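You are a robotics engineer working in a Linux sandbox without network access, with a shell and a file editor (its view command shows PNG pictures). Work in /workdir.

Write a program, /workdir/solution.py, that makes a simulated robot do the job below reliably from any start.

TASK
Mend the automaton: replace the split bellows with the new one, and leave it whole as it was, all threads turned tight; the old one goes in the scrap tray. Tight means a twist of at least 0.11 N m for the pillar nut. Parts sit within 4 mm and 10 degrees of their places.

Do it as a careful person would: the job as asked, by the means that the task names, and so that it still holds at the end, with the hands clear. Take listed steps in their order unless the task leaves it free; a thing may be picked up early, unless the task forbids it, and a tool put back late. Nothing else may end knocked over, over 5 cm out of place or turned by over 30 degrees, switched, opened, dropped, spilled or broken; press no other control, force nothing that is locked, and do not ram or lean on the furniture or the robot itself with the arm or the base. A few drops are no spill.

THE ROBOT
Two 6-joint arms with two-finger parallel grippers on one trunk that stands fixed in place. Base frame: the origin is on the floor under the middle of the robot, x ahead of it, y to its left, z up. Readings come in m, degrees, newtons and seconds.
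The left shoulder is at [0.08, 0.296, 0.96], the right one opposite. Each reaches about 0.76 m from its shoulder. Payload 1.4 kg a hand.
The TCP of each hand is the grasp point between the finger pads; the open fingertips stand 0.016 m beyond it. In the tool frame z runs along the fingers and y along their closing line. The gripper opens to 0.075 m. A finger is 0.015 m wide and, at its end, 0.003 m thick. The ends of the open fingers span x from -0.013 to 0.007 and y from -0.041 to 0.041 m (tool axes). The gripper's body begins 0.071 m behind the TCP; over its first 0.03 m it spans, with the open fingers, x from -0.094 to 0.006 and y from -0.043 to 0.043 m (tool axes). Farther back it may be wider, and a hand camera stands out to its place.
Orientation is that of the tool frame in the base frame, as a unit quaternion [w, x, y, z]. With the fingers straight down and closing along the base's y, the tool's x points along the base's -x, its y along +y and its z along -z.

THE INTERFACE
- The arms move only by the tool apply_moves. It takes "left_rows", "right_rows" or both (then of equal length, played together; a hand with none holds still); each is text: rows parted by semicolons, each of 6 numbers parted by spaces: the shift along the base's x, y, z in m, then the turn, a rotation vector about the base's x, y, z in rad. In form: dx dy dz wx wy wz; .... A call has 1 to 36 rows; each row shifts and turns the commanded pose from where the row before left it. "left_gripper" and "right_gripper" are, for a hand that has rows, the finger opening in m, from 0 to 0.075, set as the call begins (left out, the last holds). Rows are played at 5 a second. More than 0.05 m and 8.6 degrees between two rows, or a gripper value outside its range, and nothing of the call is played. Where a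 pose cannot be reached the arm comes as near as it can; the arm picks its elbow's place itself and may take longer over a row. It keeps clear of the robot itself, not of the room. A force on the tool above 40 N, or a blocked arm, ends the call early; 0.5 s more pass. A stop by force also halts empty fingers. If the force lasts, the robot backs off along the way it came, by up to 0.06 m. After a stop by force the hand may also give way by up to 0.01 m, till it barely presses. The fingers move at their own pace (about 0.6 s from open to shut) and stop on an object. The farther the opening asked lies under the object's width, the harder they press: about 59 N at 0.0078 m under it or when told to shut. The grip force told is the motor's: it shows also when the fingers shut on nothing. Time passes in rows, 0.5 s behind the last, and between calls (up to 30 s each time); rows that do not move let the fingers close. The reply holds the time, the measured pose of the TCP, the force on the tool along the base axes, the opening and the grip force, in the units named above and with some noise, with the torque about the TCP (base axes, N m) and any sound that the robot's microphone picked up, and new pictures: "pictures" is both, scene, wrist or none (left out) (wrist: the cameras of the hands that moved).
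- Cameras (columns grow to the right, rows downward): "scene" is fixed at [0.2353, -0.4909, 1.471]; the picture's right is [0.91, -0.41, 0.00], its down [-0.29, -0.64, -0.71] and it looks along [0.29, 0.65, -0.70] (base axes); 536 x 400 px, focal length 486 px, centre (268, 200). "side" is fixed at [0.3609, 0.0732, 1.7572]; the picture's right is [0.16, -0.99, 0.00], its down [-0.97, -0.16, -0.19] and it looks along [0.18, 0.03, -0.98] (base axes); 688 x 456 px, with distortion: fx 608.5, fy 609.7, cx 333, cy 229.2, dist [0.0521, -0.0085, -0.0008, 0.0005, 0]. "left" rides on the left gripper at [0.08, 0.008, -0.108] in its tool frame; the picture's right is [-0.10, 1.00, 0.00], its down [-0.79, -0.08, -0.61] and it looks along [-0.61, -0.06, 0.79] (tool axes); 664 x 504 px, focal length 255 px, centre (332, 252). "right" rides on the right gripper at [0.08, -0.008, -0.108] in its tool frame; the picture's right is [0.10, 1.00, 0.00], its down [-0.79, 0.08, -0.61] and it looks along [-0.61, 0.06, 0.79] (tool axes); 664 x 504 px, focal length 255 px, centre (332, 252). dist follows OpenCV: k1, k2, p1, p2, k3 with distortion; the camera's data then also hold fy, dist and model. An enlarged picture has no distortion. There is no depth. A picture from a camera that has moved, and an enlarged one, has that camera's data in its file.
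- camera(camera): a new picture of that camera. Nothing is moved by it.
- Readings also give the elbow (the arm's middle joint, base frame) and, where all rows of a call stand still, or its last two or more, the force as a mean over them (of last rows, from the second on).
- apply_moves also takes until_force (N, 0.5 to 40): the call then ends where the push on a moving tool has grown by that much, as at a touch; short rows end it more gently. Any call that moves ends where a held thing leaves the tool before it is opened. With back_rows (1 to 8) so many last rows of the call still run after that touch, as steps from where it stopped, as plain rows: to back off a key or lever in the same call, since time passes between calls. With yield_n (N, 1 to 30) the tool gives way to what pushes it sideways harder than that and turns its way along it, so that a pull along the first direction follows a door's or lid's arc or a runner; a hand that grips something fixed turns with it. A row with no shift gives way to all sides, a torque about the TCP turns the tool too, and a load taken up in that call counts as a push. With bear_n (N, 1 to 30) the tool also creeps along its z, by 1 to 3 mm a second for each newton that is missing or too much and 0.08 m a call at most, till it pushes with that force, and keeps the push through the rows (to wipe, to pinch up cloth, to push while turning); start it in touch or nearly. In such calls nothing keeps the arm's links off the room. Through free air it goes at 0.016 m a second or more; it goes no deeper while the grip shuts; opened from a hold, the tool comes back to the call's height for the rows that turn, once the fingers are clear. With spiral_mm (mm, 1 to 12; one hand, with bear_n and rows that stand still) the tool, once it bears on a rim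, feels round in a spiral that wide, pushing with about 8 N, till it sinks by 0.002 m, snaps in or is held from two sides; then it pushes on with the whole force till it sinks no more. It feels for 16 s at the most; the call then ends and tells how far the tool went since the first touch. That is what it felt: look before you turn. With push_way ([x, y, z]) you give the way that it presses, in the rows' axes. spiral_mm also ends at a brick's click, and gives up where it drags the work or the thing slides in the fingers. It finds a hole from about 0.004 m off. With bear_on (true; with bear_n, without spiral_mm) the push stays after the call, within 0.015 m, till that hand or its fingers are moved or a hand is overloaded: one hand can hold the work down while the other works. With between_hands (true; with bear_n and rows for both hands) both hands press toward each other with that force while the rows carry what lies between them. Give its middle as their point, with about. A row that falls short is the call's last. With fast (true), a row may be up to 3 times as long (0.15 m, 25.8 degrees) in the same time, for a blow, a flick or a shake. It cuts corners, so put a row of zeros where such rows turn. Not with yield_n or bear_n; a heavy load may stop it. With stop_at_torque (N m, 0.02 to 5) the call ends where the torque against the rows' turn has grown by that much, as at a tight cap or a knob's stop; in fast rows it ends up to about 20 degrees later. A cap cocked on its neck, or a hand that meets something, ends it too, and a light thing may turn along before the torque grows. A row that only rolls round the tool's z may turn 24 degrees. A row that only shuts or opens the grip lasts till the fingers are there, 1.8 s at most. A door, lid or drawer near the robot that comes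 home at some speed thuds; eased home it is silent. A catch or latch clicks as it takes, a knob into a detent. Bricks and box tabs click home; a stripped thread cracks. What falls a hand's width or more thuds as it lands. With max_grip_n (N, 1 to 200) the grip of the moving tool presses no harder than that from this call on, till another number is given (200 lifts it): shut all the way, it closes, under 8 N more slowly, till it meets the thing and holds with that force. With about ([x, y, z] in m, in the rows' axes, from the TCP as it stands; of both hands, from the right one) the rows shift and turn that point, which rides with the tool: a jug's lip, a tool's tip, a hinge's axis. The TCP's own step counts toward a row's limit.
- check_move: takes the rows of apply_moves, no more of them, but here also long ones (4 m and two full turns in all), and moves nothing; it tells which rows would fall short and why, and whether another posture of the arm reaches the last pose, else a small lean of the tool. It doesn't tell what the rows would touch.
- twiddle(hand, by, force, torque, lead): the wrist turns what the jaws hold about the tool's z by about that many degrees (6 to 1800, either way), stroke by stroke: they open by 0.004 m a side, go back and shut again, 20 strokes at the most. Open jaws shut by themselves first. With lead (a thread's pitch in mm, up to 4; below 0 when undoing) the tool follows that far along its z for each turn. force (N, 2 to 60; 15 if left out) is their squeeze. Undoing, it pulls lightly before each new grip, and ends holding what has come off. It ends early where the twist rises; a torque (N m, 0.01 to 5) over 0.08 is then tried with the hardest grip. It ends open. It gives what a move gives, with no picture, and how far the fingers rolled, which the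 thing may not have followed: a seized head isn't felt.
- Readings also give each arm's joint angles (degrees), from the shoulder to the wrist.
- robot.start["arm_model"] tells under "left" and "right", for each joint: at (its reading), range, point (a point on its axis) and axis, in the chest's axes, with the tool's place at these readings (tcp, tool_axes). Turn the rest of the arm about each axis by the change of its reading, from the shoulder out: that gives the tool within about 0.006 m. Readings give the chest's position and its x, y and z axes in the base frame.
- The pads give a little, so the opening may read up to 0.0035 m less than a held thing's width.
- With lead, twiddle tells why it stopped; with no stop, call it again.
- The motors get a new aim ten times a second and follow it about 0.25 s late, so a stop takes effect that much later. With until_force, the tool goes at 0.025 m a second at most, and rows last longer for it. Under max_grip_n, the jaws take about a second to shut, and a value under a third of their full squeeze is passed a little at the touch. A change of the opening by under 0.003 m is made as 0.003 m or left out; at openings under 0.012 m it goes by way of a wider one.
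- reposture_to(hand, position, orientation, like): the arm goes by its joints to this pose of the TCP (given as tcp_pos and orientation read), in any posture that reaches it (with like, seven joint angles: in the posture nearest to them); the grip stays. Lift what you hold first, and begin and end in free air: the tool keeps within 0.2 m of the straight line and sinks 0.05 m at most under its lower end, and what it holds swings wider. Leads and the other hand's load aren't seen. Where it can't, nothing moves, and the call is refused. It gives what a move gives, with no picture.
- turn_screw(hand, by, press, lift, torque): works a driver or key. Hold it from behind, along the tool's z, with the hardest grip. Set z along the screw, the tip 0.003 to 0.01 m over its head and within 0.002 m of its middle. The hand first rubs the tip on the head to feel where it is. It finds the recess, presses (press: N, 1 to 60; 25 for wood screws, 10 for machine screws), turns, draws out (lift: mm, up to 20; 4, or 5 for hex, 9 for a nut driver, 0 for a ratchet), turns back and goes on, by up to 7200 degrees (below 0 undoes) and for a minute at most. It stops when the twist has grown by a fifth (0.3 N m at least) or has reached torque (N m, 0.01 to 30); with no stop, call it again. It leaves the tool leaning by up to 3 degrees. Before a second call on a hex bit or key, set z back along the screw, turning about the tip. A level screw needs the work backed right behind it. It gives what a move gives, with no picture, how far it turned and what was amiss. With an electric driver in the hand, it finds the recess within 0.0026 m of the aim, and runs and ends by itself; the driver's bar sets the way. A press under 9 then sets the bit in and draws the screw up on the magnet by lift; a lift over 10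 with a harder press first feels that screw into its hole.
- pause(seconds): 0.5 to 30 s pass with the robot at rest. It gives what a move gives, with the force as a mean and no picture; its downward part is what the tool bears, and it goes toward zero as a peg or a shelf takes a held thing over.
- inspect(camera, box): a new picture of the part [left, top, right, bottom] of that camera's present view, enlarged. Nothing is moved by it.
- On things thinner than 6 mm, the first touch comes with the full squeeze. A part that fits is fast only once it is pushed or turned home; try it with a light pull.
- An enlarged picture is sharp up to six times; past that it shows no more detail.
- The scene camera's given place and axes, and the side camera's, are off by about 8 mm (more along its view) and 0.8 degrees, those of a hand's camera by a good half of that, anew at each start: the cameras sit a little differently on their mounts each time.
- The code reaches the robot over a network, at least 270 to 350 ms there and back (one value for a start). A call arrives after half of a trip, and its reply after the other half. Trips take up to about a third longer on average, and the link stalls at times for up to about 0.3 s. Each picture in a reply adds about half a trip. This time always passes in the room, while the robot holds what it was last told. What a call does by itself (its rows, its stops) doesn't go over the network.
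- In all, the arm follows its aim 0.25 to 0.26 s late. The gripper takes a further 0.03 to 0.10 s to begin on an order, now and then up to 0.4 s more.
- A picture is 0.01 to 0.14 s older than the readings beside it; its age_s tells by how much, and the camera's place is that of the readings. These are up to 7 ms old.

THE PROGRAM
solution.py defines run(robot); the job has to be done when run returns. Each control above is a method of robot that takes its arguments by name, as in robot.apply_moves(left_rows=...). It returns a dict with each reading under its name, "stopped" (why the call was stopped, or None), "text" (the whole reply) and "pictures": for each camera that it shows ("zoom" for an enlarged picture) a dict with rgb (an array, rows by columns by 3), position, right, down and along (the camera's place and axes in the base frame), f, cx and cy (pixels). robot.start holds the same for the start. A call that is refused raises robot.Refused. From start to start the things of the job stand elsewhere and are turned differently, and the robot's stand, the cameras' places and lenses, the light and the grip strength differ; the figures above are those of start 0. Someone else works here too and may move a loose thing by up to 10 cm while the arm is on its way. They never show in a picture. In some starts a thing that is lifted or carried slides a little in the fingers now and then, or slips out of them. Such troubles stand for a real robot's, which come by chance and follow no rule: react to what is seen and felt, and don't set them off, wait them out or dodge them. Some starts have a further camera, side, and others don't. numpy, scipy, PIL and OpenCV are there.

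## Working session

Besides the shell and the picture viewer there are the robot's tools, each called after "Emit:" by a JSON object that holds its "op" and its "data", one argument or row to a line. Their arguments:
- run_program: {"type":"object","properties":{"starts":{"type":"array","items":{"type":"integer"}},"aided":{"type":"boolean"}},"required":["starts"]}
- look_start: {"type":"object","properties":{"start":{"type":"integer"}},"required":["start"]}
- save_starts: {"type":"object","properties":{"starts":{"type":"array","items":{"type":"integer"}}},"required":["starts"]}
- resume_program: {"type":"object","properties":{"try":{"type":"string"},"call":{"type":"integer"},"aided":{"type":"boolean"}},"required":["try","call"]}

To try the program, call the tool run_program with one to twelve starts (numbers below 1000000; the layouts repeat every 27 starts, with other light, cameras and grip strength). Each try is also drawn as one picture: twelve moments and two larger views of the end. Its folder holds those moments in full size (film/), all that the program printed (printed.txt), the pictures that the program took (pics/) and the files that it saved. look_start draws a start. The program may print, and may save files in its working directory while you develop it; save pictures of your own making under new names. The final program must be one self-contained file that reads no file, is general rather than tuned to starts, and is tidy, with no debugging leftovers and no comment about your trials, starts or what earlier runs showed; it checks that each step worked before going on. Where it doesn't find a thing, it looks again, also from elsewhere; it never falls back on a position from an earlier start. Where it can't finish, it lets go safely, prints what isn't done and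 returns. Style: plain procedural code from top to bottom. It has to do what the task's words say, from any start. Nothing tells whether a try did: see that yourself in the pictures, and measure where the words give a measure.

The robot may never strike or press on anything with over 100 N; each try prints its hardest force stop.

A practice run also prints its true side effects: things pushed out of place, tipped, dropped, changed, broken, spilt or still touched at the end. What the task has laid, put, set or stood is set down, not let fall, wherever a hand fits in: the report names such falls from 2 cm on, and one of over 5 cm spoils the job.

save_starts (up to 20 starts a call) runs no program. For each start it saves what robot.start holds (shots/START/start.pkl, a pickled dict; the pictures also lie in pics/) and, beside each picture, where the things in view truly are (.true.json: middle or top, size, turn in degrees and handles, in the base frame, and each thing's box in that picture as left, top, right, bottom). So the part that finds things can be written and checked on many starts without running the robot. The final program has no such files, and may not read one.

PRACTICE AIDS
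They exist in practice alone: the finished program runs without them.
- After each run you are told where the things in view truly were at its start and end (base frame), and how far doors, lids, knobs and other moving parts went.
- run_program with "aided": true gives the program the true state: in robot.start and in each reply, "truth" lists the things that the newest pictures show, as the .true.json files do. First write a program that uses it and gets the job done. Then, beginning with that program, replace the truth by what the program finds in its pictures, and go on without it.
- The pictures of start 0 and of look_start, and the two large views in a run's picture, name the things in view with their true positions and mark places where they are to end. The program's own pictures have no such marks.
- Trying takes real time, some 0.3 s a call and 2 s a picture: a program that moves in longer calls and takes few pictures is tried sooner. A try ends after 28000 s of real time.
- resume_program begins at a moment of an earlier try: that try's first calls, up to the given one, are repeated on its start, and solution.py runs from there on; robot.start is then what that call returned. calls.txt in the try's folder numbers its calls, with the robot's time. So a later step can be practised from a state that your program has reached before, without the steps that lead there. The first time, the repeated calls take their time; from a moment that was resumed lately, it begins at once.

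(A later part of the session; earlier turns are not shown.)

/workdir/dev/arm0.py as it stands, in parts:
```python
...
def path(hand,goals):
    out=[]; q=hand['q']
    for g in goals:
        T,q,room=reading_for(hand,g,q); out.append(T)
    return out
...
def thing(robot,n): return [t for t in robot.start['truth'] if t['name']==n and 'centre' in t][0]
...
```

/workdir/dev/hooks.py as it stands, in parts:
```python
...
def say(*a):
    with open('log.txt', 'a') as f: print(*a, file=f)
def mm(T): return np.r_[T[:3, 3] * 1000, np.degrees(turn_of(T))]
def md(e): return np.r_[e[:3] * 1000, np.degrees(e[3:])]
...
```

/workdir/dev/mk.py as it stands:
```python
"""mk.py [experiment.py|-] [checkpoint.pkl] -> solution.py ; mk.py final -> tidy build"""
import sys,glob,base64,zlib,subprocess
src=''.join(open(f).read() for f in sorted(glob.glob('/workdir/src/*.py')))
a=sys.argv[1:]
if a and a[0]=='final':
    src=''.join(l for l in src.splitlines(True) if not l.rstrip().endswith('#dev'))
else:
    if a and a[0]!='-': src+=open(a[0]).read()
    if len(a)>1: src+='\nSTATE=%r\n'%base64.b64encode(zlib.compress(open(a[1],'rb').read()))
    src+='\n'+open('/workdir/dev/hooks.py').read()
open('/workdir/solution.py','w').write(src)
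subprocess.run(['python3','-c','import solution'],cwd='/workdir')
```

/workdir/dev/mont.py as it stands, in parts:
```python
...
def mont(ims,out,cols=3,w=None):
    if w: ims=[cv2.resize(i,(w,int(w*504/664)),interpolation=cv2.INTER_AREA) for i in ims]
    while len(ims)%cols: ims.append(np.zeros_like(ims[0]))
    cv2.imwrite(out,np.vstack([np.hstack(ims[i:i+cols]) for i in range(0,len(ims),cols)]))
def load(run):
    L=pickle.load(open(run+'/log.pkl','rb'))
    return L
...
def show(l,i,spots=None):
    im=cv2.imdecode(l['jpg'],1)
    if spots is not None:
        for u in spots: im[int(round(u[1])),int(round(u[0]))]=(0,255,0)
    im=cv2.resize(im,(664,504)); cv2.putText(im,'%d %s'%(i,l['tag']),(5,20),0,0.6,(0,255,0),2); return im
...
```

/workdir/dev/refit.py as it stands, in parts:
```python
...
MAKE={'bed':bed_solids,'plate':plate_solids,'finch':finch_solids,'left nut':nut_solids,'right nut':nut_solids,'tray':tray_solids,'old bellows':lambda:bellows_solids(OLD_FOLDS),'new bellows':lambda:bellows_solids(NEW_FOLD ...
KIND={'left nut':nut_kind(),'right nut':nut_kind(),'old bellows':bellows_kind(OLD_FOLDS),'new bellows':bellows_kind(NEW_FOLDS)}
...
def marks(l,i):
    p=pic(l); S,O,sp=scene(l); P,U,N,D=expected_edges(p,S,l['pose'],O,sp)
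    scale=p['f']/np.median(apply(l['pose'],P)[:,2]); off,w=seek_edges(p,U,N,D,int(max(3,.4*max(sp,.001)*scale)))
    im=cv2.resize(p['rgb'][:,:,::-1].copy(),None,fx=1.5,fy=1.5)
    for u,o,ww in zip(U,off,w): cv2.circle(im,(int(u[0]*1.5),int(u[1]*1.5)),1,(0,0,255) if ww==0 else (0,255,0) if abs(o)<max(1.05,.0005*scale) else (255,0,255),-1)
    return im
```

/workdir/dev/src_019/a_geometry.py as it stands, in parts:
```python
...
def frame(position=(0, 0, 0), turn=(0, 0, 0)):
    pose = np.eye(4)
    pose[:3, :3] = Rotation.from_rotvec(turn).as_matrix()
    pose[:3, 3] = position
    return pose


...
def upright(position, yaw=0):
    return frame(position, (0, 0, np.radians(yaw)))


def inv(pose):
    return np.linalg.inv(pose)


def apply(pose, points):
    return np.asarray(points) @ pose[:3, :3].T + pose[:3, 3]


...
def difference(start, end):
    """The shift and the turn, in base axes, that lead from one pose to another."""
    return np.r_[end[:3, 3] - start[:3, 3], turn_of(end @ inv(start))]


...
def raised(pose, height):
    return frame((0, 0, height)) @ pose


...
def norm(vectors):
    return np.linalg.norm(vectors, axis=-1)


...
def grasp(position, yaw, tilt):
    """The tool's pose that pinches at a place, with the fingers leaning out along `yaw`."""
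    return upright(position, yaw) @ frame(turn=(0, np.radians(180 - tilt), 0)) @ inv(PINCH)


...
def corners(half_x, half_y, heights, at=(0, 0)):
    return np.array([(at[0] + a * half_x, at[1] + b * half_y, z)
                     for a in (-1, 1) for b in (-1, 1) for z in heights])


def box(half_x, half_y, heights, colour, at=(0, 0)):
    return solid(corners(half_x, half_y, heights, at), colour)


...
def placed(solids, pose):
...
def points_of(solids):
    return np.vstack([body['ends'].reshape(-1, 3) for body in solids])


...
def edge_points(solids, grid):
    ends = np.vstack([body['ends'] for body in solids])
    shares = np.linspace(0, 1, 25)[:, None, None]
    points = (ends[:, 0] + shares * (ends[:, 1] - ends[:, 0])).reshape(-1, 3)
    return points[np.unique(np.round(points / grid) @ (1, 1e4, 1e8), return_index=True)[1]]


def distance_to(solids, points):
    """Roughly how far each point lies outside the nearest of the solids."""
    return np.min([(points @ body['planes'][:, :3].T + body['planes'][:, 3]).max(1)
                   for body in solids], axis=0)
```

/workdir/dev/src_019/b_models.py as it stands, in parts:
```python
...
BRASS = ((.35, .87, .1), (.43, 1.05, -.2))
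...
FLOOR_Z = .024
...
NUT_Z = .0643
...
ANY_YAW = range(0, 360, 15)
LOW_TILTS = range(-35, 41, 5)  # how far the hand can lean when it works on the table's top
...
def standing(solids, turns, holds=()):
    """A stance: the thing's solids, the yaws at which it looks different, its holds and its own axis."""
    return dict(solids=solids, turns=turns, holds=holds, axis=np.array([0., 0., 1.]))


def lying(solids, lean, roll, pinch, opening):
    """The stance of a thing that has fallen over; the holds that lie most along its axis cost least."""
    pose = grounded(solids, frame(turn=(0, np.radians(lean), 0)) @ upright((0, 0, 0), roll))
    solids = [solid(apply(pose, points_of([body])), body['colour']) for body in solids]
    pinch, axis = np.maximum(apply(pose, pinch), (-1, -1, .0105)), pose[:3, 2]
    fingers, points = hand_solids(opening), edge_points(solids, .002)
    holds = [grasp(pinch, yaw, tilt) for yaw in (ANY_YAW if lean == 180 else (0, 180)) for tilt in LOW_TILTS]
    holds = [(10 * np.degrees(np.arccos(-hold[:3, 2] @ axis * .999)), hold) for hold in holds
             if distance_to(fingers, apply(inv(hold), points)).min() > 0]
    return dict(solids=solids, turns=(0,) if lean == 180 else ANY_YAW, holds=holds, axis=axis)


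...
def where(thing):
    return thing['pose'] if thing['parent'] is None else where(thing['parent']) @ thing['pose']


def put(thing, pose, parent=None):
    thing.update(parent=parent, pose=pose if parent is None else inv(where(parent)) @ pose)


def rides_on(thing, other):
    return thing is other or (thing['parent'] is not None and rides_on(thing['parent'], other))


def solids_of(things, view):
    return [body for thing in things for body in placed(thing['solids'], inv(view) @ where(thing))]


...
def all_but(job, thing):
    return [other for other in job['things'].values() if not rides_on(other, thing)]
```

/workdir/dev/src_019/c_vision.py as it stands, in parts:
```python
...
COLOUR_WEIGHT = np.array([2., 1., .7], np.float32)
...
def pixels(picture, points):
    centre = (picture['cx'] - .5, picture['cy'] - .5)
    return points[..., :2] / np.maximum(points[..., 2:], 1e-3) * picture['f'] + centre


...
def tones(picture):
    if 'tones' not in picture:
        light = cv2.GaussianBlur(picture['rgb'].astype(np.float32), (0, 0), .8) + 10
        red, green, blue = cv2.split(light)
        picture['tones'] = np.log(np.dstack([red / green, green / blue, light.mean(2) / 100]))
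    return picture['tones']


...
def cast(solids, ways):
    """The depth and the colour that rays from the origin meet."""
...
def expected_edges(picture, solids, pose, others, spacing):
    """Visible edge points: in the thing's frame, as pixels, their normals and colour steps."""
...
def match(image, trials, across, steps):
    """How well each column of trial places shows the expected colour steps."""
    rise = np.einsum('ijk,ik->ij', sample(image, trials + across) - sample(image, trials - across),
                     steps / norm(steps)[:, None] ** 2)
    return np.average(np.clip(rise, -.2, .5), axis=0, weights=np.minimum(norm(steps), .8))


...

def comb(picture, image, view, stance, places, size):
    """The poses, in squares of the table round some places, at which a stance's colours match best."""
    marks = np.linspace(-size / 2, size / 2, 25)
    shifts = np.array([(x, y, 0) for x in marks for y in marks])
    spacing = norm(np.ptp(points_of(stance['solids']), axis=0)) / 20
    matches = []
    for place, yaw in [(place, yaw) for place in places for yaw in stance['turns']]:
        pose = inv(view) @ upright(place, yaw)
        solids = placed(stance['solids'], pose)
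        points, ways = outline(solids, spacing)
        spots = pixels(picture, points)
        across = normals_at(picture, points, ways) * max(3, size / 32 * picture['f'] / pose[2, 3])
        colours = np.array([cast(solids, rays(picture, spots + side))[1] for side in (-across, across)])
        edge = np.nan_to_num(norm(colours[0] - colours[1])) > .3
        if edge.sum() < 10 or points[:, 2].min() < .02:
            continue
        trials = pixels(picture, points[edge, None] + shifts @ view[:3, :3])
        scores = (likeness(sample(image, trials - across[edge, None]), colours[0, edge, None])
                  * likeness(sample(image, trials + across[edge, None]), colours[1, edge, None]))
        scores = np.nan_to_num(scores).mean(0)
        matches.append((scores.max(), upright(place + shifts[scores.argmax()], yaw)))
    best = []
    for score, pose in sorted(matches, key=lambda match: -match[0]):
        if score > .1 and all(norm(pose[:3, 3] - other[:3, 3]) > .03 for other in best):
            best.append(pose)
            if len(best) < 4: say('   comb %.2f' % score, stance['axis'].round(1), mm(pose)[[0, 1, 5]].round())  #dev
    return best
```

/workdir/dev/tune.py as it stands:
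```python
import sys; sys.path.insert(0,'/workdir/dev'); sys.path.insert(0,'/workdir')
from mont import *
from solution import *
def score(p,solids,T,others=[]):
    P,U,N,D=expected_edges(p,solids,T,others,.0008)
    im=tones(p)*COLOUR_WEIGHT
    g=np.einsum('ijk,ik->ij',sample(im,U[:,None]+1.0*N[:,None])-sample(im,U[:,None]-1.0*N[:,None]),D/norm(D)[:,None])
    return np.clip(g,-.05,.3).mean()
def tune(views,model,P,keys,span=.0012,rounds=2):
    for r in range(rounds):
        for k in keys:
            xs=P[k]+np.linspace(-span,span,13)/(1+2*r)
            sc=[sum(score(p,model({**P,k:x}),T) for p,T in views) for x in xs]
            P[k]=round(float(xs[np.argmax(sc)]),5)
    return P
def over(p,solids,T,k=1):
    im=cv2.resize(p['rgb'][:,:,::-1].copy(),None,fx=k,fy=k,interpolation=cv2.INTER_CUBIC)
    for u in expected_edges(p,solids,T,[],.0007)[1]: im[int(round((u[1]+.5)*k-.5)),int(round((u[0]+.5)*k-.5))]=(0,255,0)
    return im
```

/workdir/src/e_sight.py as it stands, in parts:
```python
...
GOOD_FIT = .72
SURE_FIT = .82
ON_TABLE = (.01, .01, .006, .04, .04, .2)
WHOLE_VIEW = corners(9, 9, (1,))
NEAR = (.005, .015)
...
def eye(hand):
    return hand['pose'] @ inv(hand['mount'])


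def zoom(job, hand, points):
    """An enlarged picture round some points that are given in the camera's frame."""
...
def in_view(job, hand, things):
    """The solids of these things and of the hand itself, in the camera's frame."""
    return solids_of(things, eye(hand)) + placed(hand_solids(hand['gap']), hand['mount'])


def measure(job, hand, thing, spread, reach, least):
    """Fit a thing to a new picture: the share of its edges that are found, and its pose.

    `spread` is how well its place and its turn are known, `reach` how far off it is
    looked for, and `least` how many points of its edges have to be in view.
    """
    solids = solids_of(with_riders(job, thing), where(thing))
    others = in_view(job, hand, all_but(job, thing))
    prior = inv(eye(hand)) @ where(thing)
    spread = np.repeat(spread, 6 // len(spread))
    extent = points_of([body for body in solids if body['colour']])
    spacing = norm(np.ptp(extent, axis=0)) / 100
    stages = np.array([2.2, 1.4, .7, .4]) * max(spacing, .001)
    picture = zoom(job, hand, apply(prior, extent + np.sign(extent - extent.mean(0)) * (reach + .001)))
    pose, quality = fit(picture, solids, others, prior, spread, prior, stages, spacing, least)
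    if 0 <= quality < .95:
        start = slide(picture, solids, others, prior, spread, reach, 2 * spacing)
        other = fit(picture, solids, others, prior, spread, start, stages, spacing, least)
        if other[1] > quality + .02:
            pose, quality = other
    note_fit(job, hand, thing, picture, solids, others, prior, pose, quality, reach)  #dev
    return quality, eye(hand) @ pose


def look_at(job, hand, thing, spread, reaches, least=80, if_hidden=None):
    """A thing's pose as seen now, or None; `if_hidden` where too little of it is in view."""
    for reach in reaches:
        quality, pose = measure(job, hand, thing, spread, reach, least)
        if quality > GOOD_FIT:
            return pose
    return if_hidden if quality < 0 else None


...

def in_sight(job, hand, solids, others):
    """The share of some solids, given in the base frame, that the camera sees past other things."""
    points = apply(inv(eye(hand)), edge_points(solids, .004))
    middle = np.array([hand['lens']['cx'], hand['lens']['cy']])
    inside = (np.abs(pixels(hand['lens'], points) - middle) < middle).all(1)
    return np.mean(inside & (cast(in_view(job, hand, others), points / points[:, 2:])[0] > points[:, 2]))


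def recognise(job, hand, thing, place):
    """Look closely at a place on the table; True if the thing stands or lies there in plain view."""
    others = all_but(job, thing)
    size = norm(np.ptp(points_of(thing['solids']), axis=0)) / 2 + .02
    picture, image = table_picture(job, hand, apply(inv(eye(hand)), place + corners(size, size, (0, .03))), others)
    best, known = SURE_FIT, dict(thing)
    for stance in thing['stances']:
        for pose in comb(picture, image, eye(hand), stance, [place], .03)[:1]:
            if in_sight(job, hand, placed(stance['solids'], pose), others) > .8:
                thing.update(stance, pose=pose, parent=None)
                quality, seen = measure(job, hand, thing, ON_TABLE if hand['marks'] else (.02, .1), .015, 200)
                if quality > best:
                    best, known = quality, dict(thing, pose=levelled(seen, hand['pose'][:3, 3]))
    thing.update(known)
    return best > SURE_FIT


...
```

```bash
cd /workdir && python3 - <<'E'
import pickle,glob,numpy as np,collections
Q=collections.defaultdict(list)
for d in sorted(glob.glob('runs/01[79]_start*')):
    L=pickle.load(open(d+'/log.pkl','rb'))
    for l in L:
        if 'thing' in l and l['quality']>.6:
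            par=l['things'][l['thing']][1]
            Q[(l['thing'].replace('left ','').replace('right ',''),'hand' if par in('left','right') else par)].append(l['quality'])
for k,v in sorted(Q.items(),key=str): print(k,len(v),np.histogram(v,[.6,.66,.72,.77,.82,.87,.92,1.01])[0])
E
```

```text
('bed', None) 2444 [  38   90   98   81  226  451 1460]
('new bellows', 'bed') 9 [0 0 0 0 0 0 9]
('new bellows', 'hand') 58 [ 0  0  1  1  1  2 53]
('new bellows', None) 195 [ 15   3   4  10   7   8 148]
('nut', 'bed') 230 [ 14   4   1   3   3  13 192]
('nut', 'hand') 109 [ 0  0  1  5  9 13 81]
('nut', None) 671 [ 44  43  41  66  44  69 364]
('old bellows', 'bed') 4 [0 0 0 1 0 0 3]
('old bellows', 'hand') 10 [0 0 0 2 0 4 4]
('old bellows', None) 33 [ 3  0  0  2  8  1 19]
('plate', 'bed') 23 [0 2 9 5 0 1 6]
('plate', 'hand') 37 [ 0  0  1  0  0  0 36]
('plate', None) 93 [ 1  4  2  1  3  4 78]
('tray', None) 40 [ 0  1  1  0  6 15 17]
```

```bash
cd /workdir && cat > dev/t_v.py <<'E'
from refit import *
import glob
ims=[]
for d in sorted(glob.glob('/workdir/runs/017_start*')):
    L=load(d)
    for i,l in enumerate(L):
        if l.get('thing')=='plate' and l['things']['plate'][1]=='bed':
            print(d[-7:],i,round(l['quality'],2),md(difference(l['prior'],l['pose'])).round(1))
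            if len(ims)<4 and l['quality']<.76: ims.append(marks(l,i))
mont(ims,'/workdir/dev/out.png',2,640)
E
cd dev && python3 t_v.py
```

```text
start12 170 1.0 [ 0.5  1.  -0.5  0.8  0.5  0.4]
start14 176 0.99 [ 0.2  1.2 -0.4  1.6  0.6  0.1]
_start2 175 1.0 [ 0.2 -0.6  1.6 -1.1  0.6  0.4]
_start7 174 1.0 [-0.   1.   0.5  1.2  0.4  0. ]
_start9 175 1.0 [-0.1  1.5  0.5  1.8  0.5 -0.1]Traceback (most recent call last):
  File "/workdir/dev/t_v.py", line 10, in <module>
    mont(ims,'/workdir/dev/out.png',2,640)
    ~~~~^^^^^^^^^^^^^^^^^^^^^^^^^^^^^^^^^^
  File "/workdir/dev/mont.py", line 6, in mont
    cv2.imwrite(out,np.vstack([np.hstack(ims[i:i+cols]) for i in range(0,len(ims),cols)]))
                    ~~~~~~~~~^^^^^^^^^^^^^^^^^^^^^^^^^^^^^^^^^^^^^^^^^^^^^^^^^^^^^^^^^^^^
    return _nx.concatenate(arrs, 0, dtype=dtype, casting=casting)
           ~~~~~~~~~~~~~~~^^^^^^^^^^^^^^^^^^^^^^^^^^^^^^^^^^^^^^^
ValueError: need at least one array to concatenate
```

View /workdir/dev/out.png

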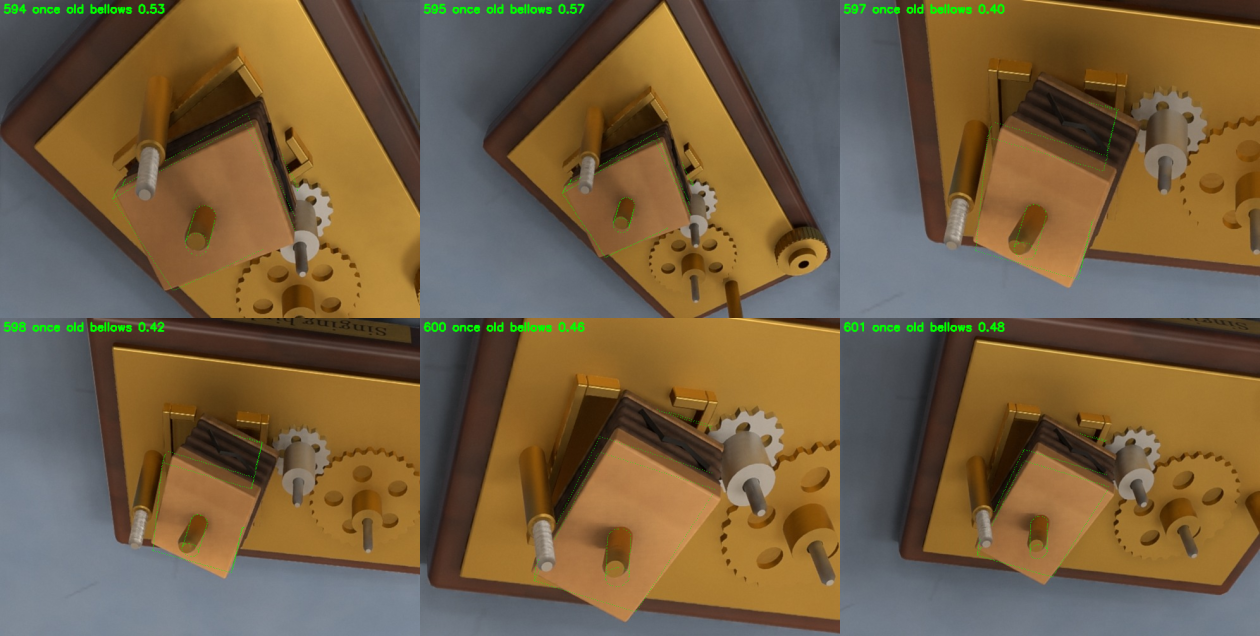

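```bash
cd /workdir && cat > dev/ed.py <<'E'
def sub(path, *pairs):
    p='/workdir/src/'+path; s=open(p).read()
    for a,b in zip(pairs[::2],pairs[1::2]):
        assert s.count(a)==1,(s.count(a),a)
        s=s.replace(a,b)
    open(p,'w').write(s)
E
python3 - <<'E'
import sys; sys.path.insert(0,'dev')
from ed import sub
sub('b_models.py','''    holds = [grasp(pinch, yaw, tilt) for yaw in (ANY_YAW if lean == 180 else (0, 180)) for tilt in LOW_TILTS]
    holds = [(10 * np.degrees(np.arccos(-hold[:3, 2] @ axis * .999)), hold) for hold in holds
             if distance_to(fingers, apply(inv(hold), points)).min() > 0]
    return''','''    rolls = ANY_YAW if lean == 180 else range(-45, 46, 15)
    holds = [frame(pinch, np.radians(roll) * axis) @ grasp((0, 0, 0), yaw, tilt)
             for roll in rolls for yaw in (0, 180)[:1 + (lean < 180)] for tilt in LOW_TILTS]
    depths = [max(0, .0005 - apply(hold, points_of(fingers))[:, 2].min()) for hold in holds]
    holds = [raised(hold, depth) for hold, depth in zip(holds, depths) if depth < .003 and hold[2, 2] < -.7]
    holds = [(10 * np.degrees(np.arccos(-hold[:3, 2] @ axis * .999)) + 400 * abs(hold[2, 1]), hold) for hold in holds
             if distance_to(fingers, apply(inv(hold), points)).min() > 0]
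    return''',
'''def rides_on(''','''def off_home(thing):
    """How far a part that rides on the bed is from its place, along the bed's axes."""
    return (thing['pose'] - thing['home'])[:3, 3]


def rides_on(''')
sub('c_vision.py','''def comb(''','''def rummage(picture, view, stance, level, places):
    """How well and where, among some places on a level face of brass, a stance's edges match best."""
    image = cv2.GaussianBlur(tones(picture), (0, 0), 1.5) * COLOUR_WEIGHT
    face, matches = inv(view) @ level, []
    ground = placed([box(.1, .1, (-.01, 0), BRASS, places.mean(0)[:2])], face)
    for yaw in stance['turns']:
        pose = face @ upright(places.mean(0), yaw)
        points, _, normals, steps = expected_edges(picture, stance['solids'], pose, ground, .002)
        if len(points) > 10:
            trials = pixels(picture, apply(pose, points)[:, None] + (places - places.mean(0)) @ face[:3, :3].T)
            scores = match(image, trials, 2 * normals[:, None], steps)
            matches.append((scores.max(), level @ upright(places[scores.argmax()], yaw)))
    return max(matches, key=lambda match: match[0], default=(0, level))


def comb(''')
sub('e_sight.py','''    picture = zoom(job, hand, apply(prior, extent +''','''    if spread[3] > .2:
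        stages = np.r_[.005, .0035, .0035, stages]
    picture = zoom(job, hand, apply(prior, extent +''',
'''least=80, if_hidden=None):''','''least=80, if_hidden=None, gate=GOOD_FIT):''',
'''        if quality > GOOD_FIT:''','''        if quality > gate:''',
'''WHOLE_VIEW =''','''ASKEW = (.008, .3)
WHOLE_VIEW =''')
open('src/e_sight.py','a').write('''def spot_on_bed(job, hand, thing):
    """Search the bed's floor and the plate's top for a thing that has fallen there."""
    bed, plate, others = job['things']['bed'], job['things']['plate'], all_but(job, thing)
    picture = zoom(job, hand, apply(inv(eye(hand)) @ where(bed), corners(.06, .09, (.02, .08))))
    solids, matches = solids_of(others, where(bed)), []
    for height, half_x, half_y in [(FLOOR_Z, .052, .082), (NUT_Z, .023, .072)][:1 + (plate['parent'] is bed)]:
        places = np.array([(x, y, 0) for x in np.arange(-half_x, half_x, .0012)
                           for y in np.arange(-half_y, half_y, .0012)])
        places = places[distance_to(solids, places + (0, 0, height + .011)) > .008]
        matches += [(*rummage(picture, eye(hand), stance, raised(where(bed), height), places[side]), stance)
                    for stance in thing['stances'] for side in (places[:, 1] < 0, places[:, 1] >= 0)]
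    best, known = SURE_FIT, dict(thing)
    for score, pose, stance in sorted(matches, key=lambda match: -match[0])[:4]:
        say('   rummage %.2f' % score, stance['axis'].round(1), mm(inv(where(bed)) @ pose).round())  #dev
        if in_sight(job, hand, placed(stance['solids'], pose), others) > .6:
            thing.update(stance)
            put(thing, pose, bed)
            quality, seen = measure(job, hand, thing, (.003, .003, .001, .04, .04, .2), .003, 120)
            if quality > best:
                best, known = quality, dict(thing, pose=inv(where(bed)) @ seen)
    thing.update(known)
    return best > SURE_FIT


''')
E
python3 dev/mk.py - && cat > dev/t_rum.py <<'E'
from refit import *
import time
def offline(l):
    job=dict(things={},hands={})
    hand=dict(name=l['side'],parent=None,pose=l['true'],mount=l['mount'],gap=l['gap'],marks=[1])
    for n,(T,par,k) in l['things'].items():
        st=KIND[n]['stances'] if n in KIND else [standing(MAKE[n](),(0,))]
        job['things'][n]=dict(st[k],name=n,pose=T,parent=None,stances=st)
    for n,(T,par,k) in l['things'].items():
        if par in job['things']: job['things'][n].update(parent=job['things'][par],pose=inv(l['things'][par][0])@T)
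    return job,hand
if __name__=='__main__':
  solution.note_fit=lambda job,hand,thing,p,S,O,prior,pose,q,r: print('q %.2f'%q,end=' ')
  solution.say=lambda *a: print('|',a[0].split()[-1],a[1][2],a[2][:3].astype(int),end=' ')
  for run,name,idx in eval(sys.argv[1]):
    L=load('/workdir/runs/019_start%d'%run); n=0
    for i in range(idx,idx+14):
        l=L[i]
        if l.get('thing')!='bed' or l['quality']<.72 or l['true'][2,3]<.9: continue
        job,hand=offline(l); bed=job['things']['bed']; hand['pose']=where(bed)@inv(l['pose'])@l['mount']
        p=pic(l); solution.zoom=lambda *a:p
        t=time.time(); print(run,i,end=' '); ok=spot_on_bed(job,hand,job['things'][name]); print('=>',ok,'%.0fs'%(time.time()-t))
        n+=1
        if n==3: break
E
cd dev && python3 t_rum.py "[(40,'left nut',117),(35,'left nut',128),(44,'left nut',91),(42,'left nut',151),(30,'right nut',173),(33,'left nut',38),(37,'left nut',38)]"
```

```text
40 121 | 0.46 0.7 [-15  68  64] Traceback (most recent call last):
  File "/workdir/dev/t_rum.py", line 22, in <module>
    t=time.time(); print(run,i,end=' '); ok=spot_on_bed(job,hand,job['things'][name]); print('=>',ok,'%.0fs'%(time.time()-t))
                                            ~~~~~~~~~~~^^^^^^^^^^^^^^^^^^^^^^^^^^^^^^
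  File "/workdir/solution.py", line 966, in spot_on_bed
    if in_sight(job, hand, placed(stance['solids'], pose), others) > .6:
       ~~~~~~~~^^^^^^^^^^^^^^^^^^^^^^^^^^^^^^^^^^^^^^^^^^^^^^^^^^^
  File "/workdir/solution.py", line 915, in in_sight
    middle = np.array([hand['lens']['cx'], hand['lens']['cy']])
                       ~~~~^^^^^^^^
KeyError: 'lens'
```

```bash
cd /workdir/dev && sed -i "s/gap=l\['gap'\],marks=\[1\])/gap=l['gap'],marks=[1],lens=dict(f=255,cx=332,cy=252))/" t_rum.py && python3 t_rum.py "[(40,'left nut',117),(35,'left nut',128),(44,'left nut',91),(42,'left nut',151),(30,'right nut',173),(33,'left nut',38),(37,'left nut',38)]"
```

```text
40 121 | 0.46 0.7 [-15  68  64] q 0.98 | 0.34 0.0 [-15  68  64] q 0.76 | 0.34 0.7 [20 81 24] | 0.33 0.0 [ 36 -47  24] => True 2s
40 124 | 0.38 0.7 [-15  71  64] q 0.94 | 0.36 0.0 [ 51 -41  24] | 0.33 0.0 [ 20 -22  64] | 0.30 0.7 [-18 -52  64] q 0.59 => True 2s
40 127 | 0.44 0.7 [-15  68  64] q 0.93 | 0.33 0.0 [ 34 -51  24] | 0.32 0.0 [-46  76  24] q 0.66 | 0.28 1.0 [-17  70  64] q 0.73 => True 2s
35 132 | 0.37 0.0 [ 17 -12  64] | 0.36 0.0 [ 44 -24  24] | 0.33 0.7 [-15  67  64] q 0.75 | 0.30 0.0 [-15  74  24] q 0.68 => False 2s
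35 135 | 0.36 0.0 [ 45 -24  24] | 0.36 0.0 [ 18 -13  64] | 0.33 0.7 [ 16 -82  24] | 0.31 0.0 [-16  74  24] q 0.61 => False 2s
44 95 | 0.42 -1.0 [15 31 64] q 0.99 | 0.36 0.0 [46 36 24] | 0.35 0.7 [19 32 64] q 0.24 | 0.32 0.0 [11 30 64] q 0.87 => True 2s
44 98 | 0.43 -1.0 [15 31 64] q 0.95 | 0.36 0.0 [ 48 -39  24] | 0.35 0.0 [12 34 64] q 0.77 | 0.34 0.0 [ 20 -18  64] => True 2s
44 101 | 0.43 -1.0 [15 31 64] q 0.98 | 0.39 0.0 [11 32 64] q 0.92 | 0.35 0.0 [21 -2 64] | 0.31 0.0 [42 28 24] => True 2s
42 155 | 0.38 0.0 [ 36 -41  24] | 0.32 -1.0 [-42  58  24] q 0.84 | 0.29 0.0 [45 13 24] | 0.27 0.7 [19 26 64] => True 2s
42 158 | 0.36 0.0 [ 48 -39  24] | 0.35 0.0 [ 17 -17  64] | 0.30 0.7 [-19 -53  64] q 0.56 | 0.29 0.7 [ 19 -82  24] => False 2s
42 161 | 0.34 0.0 [  2 -82  24] | 0.32 0.0 [23 -1 64] | 0.29 0.0 [-45  78  24] q 0.67 | 0.26 -1.0 [-42  58  24] q 0.71 => False 2s
30 177 | 0.35 0.0 [ -8 -82  24] q 0.57 | 0.31 0.0 [45 14 24] | 0.27 0.7 [  2 -82  24] q 0.70 | 0.26 0.0 [ 7 54 64] q 0.25 => False 2s
30 180 | 0.34 0.0 [ 20 -19  64] | 0.33 0.0 [ 51 -38  24] | 0.29 0.0 [38 57 24] | 0.29 0.7 [-14 -68  24] => False 2s
30 183 | 0.34 0.0 [ -6 -82  24] q 0.61 | 0.31 0.0 [-46  76  24] q 0.76 | 0.30 0.0 [23 -1 64] | 0.26 0.7 [ 45 -12  24] => False 2s
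33 42 | 0.30 0.0 [ 36 -42  24] | 0.29 0.0 [49 14 24] | 0.25 0.7 [39  8 24] | 0.23 0.7 [-11 -43  64] q 0.43 => False 2s
33 45 | 0.39 0.0 [ 48 -41  24] | 0.35 0.0 [ 17 -18  64] | 0.32 0.7 [-18 -52  64] q 0.66 | 0.29 0.0 [-52  80  24] q 0.49 => False 2s
33 48 | 0.35 0.0 [23 -2 64] | 0.33 0.0 [  2 -82  24] | 0.30 0.0 [-46  78  24] q 0.61 | 0.25 1.0 [28  3 24] => False 2s
37 42 | 0.36 0.0 [ 36 -40  24] | 0.32 0.0 [43 12 24] | 0.26 0.0 [ 7 54 64] q 0.39 | 0.23 0.7 [ 37 -76  24] => False 2s
37 45 | 0.39 0.0 [ 19 -18  64] | 0.36 0.0 [ 48 -34  24] | 0.32 0.7 [ 19 -82  24] | 0.30 0.0 [38 57 24] => False 2s
37 48 | 0.34 0.0 [-46  76  24] q 0.71 | 0.28 0.0 [-51 -71  24] q 0.23 | 0.25 0.0 [21 -1 64] | 0.24 0.7 [19 -4 64] => False 2s
```

```bash
cd /workdir && python3 - <<'E'
import sys; sys.path.insert(0,'dev')
from ed import sub
sub('e_sight.py','''def in_sight(job, hand, solids, others):
    """The share of some solids, given in the base frame, that the camera sees past other things."""
    points = apply(inv(eye(hand)), edge_points(solids, .004))
''','''def in_sight(job, hand, pose, points, others):
    """Which of some points, given in the frame of a pose, the camera sees past other things."""
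    points = apply(inv(eye(hand)) @ pose, points)
''','''    return np.mean(inside & (cast(in_view(job, hand, others), points / points[:, 2:])[0] > points[:, 2]))''',
'''    return inside & (cast(in_view(job, hand, others), points / points[:, 2:])[0] > points[:, 2])''',
'''            if in_sight(job, hand, placed(stance['solids'], pose), others) > .8:''',
'''            if in_sight(job, hand, pose, edge_points(stance['solids'], .004), others).mean() > .8:''',
'''        places = places[distance_to(solids, places + (0, 0, height + .011)) > .008]
        matches += [(*rummage(picture, eye(hand), stance, raised(where(bed), height), places[side]), stance)
                    for stance in thing['stances'] for side in (places[:, 1] < 0, places[:, 1] >= 0)]
''','''        middles = places + (0, 0, height + .011)
        places = places[(distance_to(solids, middles) > .008) & in_sight(job, hand, where(bed), middles, others)]
        matches += [(*rummage(picture, eye(hand), stance, raised(where(bed), height), places[side]), stance)
                    for stance in thing['stances'] for side in (places[:, 1] < 0, places[:, 1] >= 0) if side.any()]
''','''key=lambda match: -match[0])[:4]:''','''key=lambda match: -match[0])[:7]:''',
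'''        if in_sight(job, hand, placed(stance['solids'], pose), others) > .6:''',
'''        if in_sight(job, hand, pose, edge_points(stance['solids'], .004), others).mean() > .6:''')
E
python3 dev/mk.py - && cd dev && sed -i "s/print('|',a\[0\].split()\[-1\],a\[1\]\[2\],a\[2\]\[:3\].astype(int),end=' ')/print('|',a[1][2],*a[2][:3].astype(int),end=' ')/" t_rum.py && python3 t_rum.py "[(40,'left nut',117),(35,'left nut',128),(44,'left nut',91),(42,'left nut',151),(30,'right nut',173),(33,'left nut',38),(37,'left nut',38)]"; python3 - <<'E'
from mont import *
ims=[]
for r,i in ((35,132),(42,155),(42,158),(30,177)):
    L=load('/workdir/runs/019_start%d'%r); ims.append(show(L[i],i))
mont(ims,'out.png',2,520)
E
```

```text
40 121 | 0.7 -15 68 64 q 0.98 | 0.0 -15 68 64 q 0.76 | 0.0 12 81 24 | 0.7 20 81 24 | 0.7 -11 -43 64 q 0.47 | 1.0 -17 70 64 q 0.62 | 0.0 -23 -54 64 q 0.58 => True 2s
40 124 | 0.7 -15 71 64 q 0.94 | 0.7 -18 -52 64 q 0.59 | 0.0 28 72 24 q 0.79 | 1.0 -18 70 64 q 0.75 | 0.0 -18 -52 64 q 0.68 | 0.0 -51 -56 24 q 0.48 | 0.7 32 76 24 q 0.35 => True 3s
40 127 | 0.7 -15 68 64 q 0.93 | 0.0 -46 76 24 q 0.66 | 1.0 -17 70 64 q 0.73 | 0.7 15 73 24 | 0.0 -18 18 64 q 0.51 | 0.0 -51 -64 24 q 0.46 | 0.7 14 -8 64 => True 2s
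35 132 | 0.7 -15 67 64 q 0.75 | 0.0 -52 72 24 q 0.48 | 0.0 -52 -23 24 q 0.21 | 1.0 -17 68 64 q 0.82 | 0.0 -22 23 64 q 0.37 | 0.0 -23 -6 64 q -1.00 | 0.7 1 -23 64 q 0.38 => False 3s
35 135 | 0.7 -15 67 64 q 0.77 | 0.0 -16 74 24 q 0.61 | 0.0 -51 -28 24 q 0.25 | 0.0 -23 24 64 q 0.45 | 0.0 -21 -59 64 q 0.38 | 1.0 -17 68 64 q 0.77 | 0.7 1 -23 64 q 0.25 => False 3s
44 95 | -1.0 15 31 64 q 0.99 | 0.0 11 30 64 q 0.87 | 0.7 23 29 64 q 0.25 | -1.0 51 36 24 | 0.7 -11 -43 64 q 0.51 | 0.0 51 73 24 q 0.04 | 0.0 -21 -56 64 q 0.74 => True 2s
44 98 | -1.0 15 31 64 q 0.95 | 0.0 12 34 64 q 0.77 | 0.7 -18 -52 64 q 0.72 | -1.0 45 15 24 | 0.0 -52 80 24 q 0.53 | 1.0 12 32 64 q 0.69 | 0.7 18 30 64 q 0.19 => True 3s
44 101 | -1.0 15 31 64 q 0.98 | 0.0 11 32 64 q 0.92 | 0.0 -46 76 24 q 0.69 | 0.7 17 30 64 q 0.23 | 0.7 50 13 24 | -1.0 48 25 24 | 1.0 12 32 64 q 0.71 => True 2s
42 155 | -1.0 -42 58 24 q 0.84 | 0.0 -41 48 24 q 0.75 | 0.0 -17 -65 24 q 0.58 | 0.7 -40 58 24 q 0.65 | 0.7 -10 -43 64 q 0.50 | 0.7 15 29 64 q 0.02 | 0.0 -23 -52 64 q 0.60 => True 3s
42 158 | 0.7 -19 -53 64 q 0.56 | 0.0 -44 72 24 q 0.50 | -1.0 -42 58 24 q 0.71 | 0.0 -51 -57 24 q 0.50 | 0.0 -23 26 64 q 0.44 | 0.7 -41 56 24 q 0.59 | 0.0 -18 -52 64 q 0.60 => False 3s
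42 161 | 0.0 -45 78 24 q 0.67 | -1.0 -42 58 24 q 0.71 | 0.7 -40 57 24 q 0.71 | 0.0 -51 -64 24 q 0.46 | 0.0 -18 18 64 q 0.57 | 0.7 11 -8 64 q 0.04 | 1.0 -42 58 24 q 0.80 => False 3s
30 177 | 0.0 -8 -81 24 q 0.48 | 0.0 7 54 64 q 0.25 | 0.7 2 -82 24 q 0.81 | 0.0 13 -62 64 q 0.07 | 0.0 -40 67 24 q 0.55 | 0.7 21 30 64 q 0.05 | 0.7 6 -48 64 q 0.93 => True 3s
30 180 | 0.0 25 79 24 q 0.73 | 0.0 9 67 64 q 0.13 | 0.0 -23 -55 64 q 0.51 | 0.0 -51 -57 24 q 0.48 | 0.7 -45 76 24 q 0.12 | 0.7 -14 -69 24 | 0.7 8 -48 64 q 0.79 => False 3s
30 183 | 0.0 -46 76 24 q 0.76 | 0.0 -11 -68 24 | 0.0 -23 -64 64 q 0.76 | 0.0 -18 17 64 q 0.42 | 0.7 -46 73 24 q 0.24 | 0.7 51 -20 24 | 0.7 13 -7 64 q 0.09 => False 2s
33 42 | 0.0 37 81 24 q 0.15 | 0.7 -11 -43 64 q 0.43 | 0.0 -21 -61 64 q 0.68 | 0.7 21 29 64 q 0.08 | 0.0 -17 -65 24 q 0.53 | 0.0 -22 13 64 q 0.43 | 0.7 51 28 24 => False 3s
33 45 | 0.7 -19 -53 64 q 0.44 | 0.0 -52 80 24 q 0.49 | 0.0 7 54 64 q 0.53 | 0.0 -52 -66 24 q 0.09 | 0.0 -18 -52 64 q 0.66 | 0.7 33 76 24 q 0.34 | 1.0 -47 80 24 q 0.16 => False 3s
33 48 | 0.0 -46 78 24 q 0.61 | 0.0 -18 18 64 q 0.37 | 0.7 48 13 24 | 0.0 -51 -64 24 q 0.47 | 0.7 8 -28 64 q 0.91 | 0.0 -18 -30 64 | 0.7 -10 -82 24 q 0.05 => True 2s
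37 42 | 0.0 7 54 64 q 0.39 | 0.0 -40 67 24 q 0.59 | 0.0 -23 -54 64 q 0.70 | 0.7 -10 -43 64 q 0.64 | 0.0 -15 -68 24 q 0.68 | 0.7 14 29 64 q 0.05 | 0.7 51 32 24 => False 2s
37 45 | 0.0 -44 79 24 q 0.60 | 0.7 -18 -52 64 q 0.75 | 0.0 -51 -57 24 q 0.46 | 0.0 -21 -58 64 q 0.68 | 0.0 11 67 64 q 0.13 | 0.7 33 75 24 q 0.34 | 0.7 9 52 64 q 0.90 => True 3s
37 48 | 0.0 -46 76 24 q 0.71 | 0.0 -15 -68 24 q 0.48 | 0.7 48 16 24 | 0.0 23 26 64 q 0.14 | 0.7 12 -8 64 q 0.07 | 0.0 -23 -61 64 | 0.7 50 -20 24 => False 2s
```

View /workdir/dev/out.png

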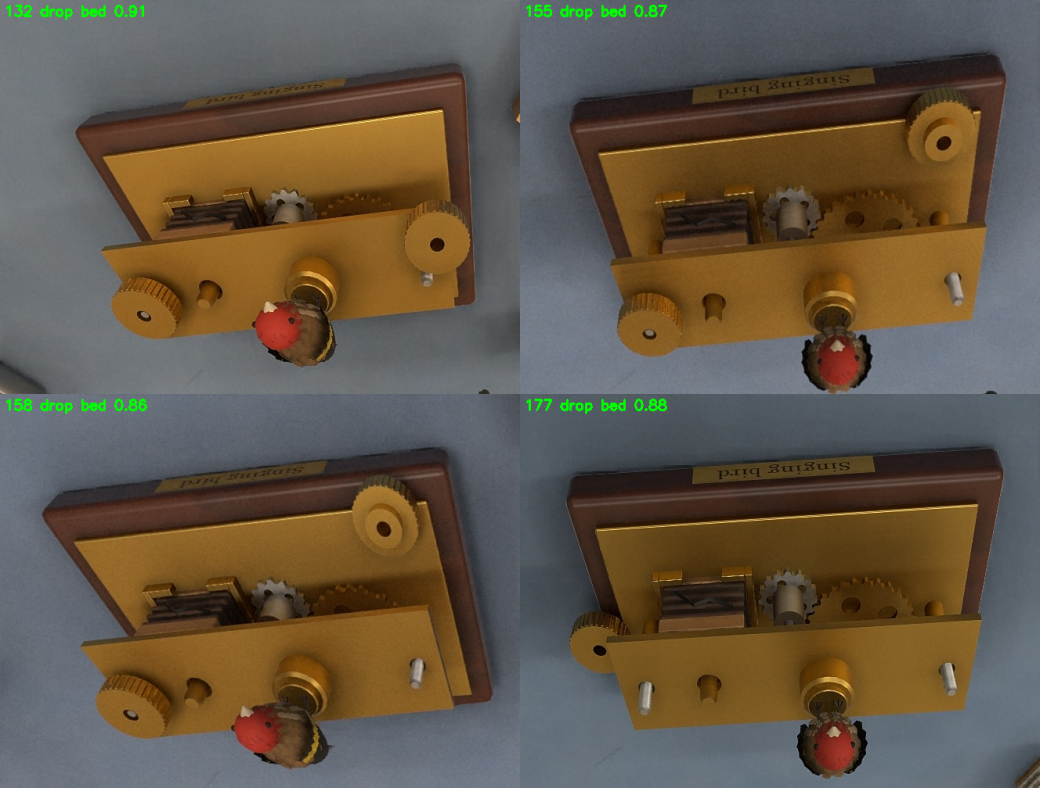

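```bash
cd /workdir && python3 - <<'E'
import sys; sys.path.insert(0,'dev')
from ed import sub
sub('e_sight.py',"(.003, .003, .001, .04, .04, .2), .003, 120)","(.003, .1), .003, 120)",
"""        if in_sight(job, hand, pose, edge_points(stance['solids'], .004), others).mean() > .6:""",
"""        if score > .22 and in_sight(job, hand, pose, edge_points(stance['solids'], .004), others).mean() > .6:""")
E
python3 dev/mk.py - && cd dev && python3 - <<'E'
s=open('t_rum.py').read()
s=s.replace("print('q %.2f'%q,end=' ')","q>.7 and print('|',*last[0],'q %.2f'%q,'d %.1f'%(1000*norm((pose-prior)[:3,3])),end=' ')")
s=s.replace("solution.say=lambda *a: print('|',a[1][2],*a[2][:3].astype(int),end=' ')","last=[0]; solution.say=lambda *a: last.__setitem__(0,(a[0][-4:],a[1][2],*a[2][:3].astype(int)))")
open('t_rum.py','w').write(s)
E
python3 t_rum.py "[(40,'left nut',117),(35,'left nut',128),(44,'left nut',91),(42,'left nut',151),(30,'right nut',173),(33,'left nut',38),(37,'left nut',38),(45,'left nut',38),(46,'left nut',50),(33,'right nut',178),(46,'right nut',309)]"
```

```text
40 121 | 0.46 0.7 -15 68 64 q 0.98 d 5.3 | 0.35 0.0 -15 68 64 q 0.87 d 2.3 | 0.25 1.0 -17 70 64 q 0.72 d 4.6 => True 2s
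40 124 | 0.38 0.7 -15 71 64 q 0.95 d 4.7 | 0.27 0.0 28 72 24 q 0.77 d 2.9 | 0.26 1.0 -18 70 64 q 0.97 d 3.6 => True 2s
40 127 | 0.44 0.7 -15 68 64 q 0.95 d 7.7 | 0.28 1.0 -17 70 64 q 0.85 d 2.5 => True 2s
35 132 | 0.33 0.7 -15 67 64 q 0.73 d 1.6 | 0.25 1.0 -17 68 64 q 0.84 d 2.5 => True 2s
35 135 | 0.30 0.7 -15 67 64 q 0.77 d 1.5 | 0.23 1.0 -17 68 64 q 0.81 d 2.8 => False 3s
44 95 | 0.42 -1.0 15 31 64 q 0.99 d 0.3 | 0.32 0.0 11 30 64 q 0.93 d 1.4 | 0.23 0.0 -21 -56 64 q 0.76 d 1.7 => True 2s
44 98 | 0.43 -1.0 15 31 64 q 0.94 d 1.8 | 0.35 0.0 12 34 64 q 0.79 d 1.3 | 0.27 1.0 12 32 64 q 0.71 d 1.5 => True 3s
44 101 | 0.43 -1.0 15 31 64 q 0.98 d 0.7 | 0.39 0.0 11 32 64 q 0.93 d 0.6 | 0.29 0.0 -46 76 24 q 0.70 d 1.2 | 0.24 1.0 12 32 64 q 0.72 d 2.0 => True 2s
42 155 | 0.32 -1.0 -42 58 24 q 0.85 d 2.3 | 0.26 0.0 -41 48 24 q 0.75 d 0.8 | 0.23 0.7 -40 58 24 q 0.70 d 2.1 => True 2s
42 158 => False 3s
42 161 | 0.26 -1.0 -42 58 24 q 0.70 d 1.3 | 0.23 0.7 -40 57 24 q 0.72 d 1.9 => False 2s
30 177 | 0.26 0.7 2 -82 24 q 0.77 d 4.6 => False 2s
30 180 | 0.25 0.0 25 79 24 q 0.78 d 0.7 => False 2s
30 183 | 0.25 0.0 -23 -64 64 q 0.75 d 0.6 => False 2s
33 42 => False 2s
33 45 => False 2s
33 48 => False 2s
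37 42 => False 2s
37 45 => False 2s
37 48 => False 2s
45 42 => False 2s
45 45 => False 2s
45 48 => False 2s
46 54 => False 2s
46 57 => False 2s
46 60 | 0.24 0.0 -45 76 24 q 0.74 d 1.1 => False 2s
33 182 => False 2s
33 185 => False 2s
33 188 | 0.31 0.0 -46 76 24 q 0.77 d 1.1 => False 2s
46 313 => False 2s
46 316 => False 2s
46 319 => False 2s
```

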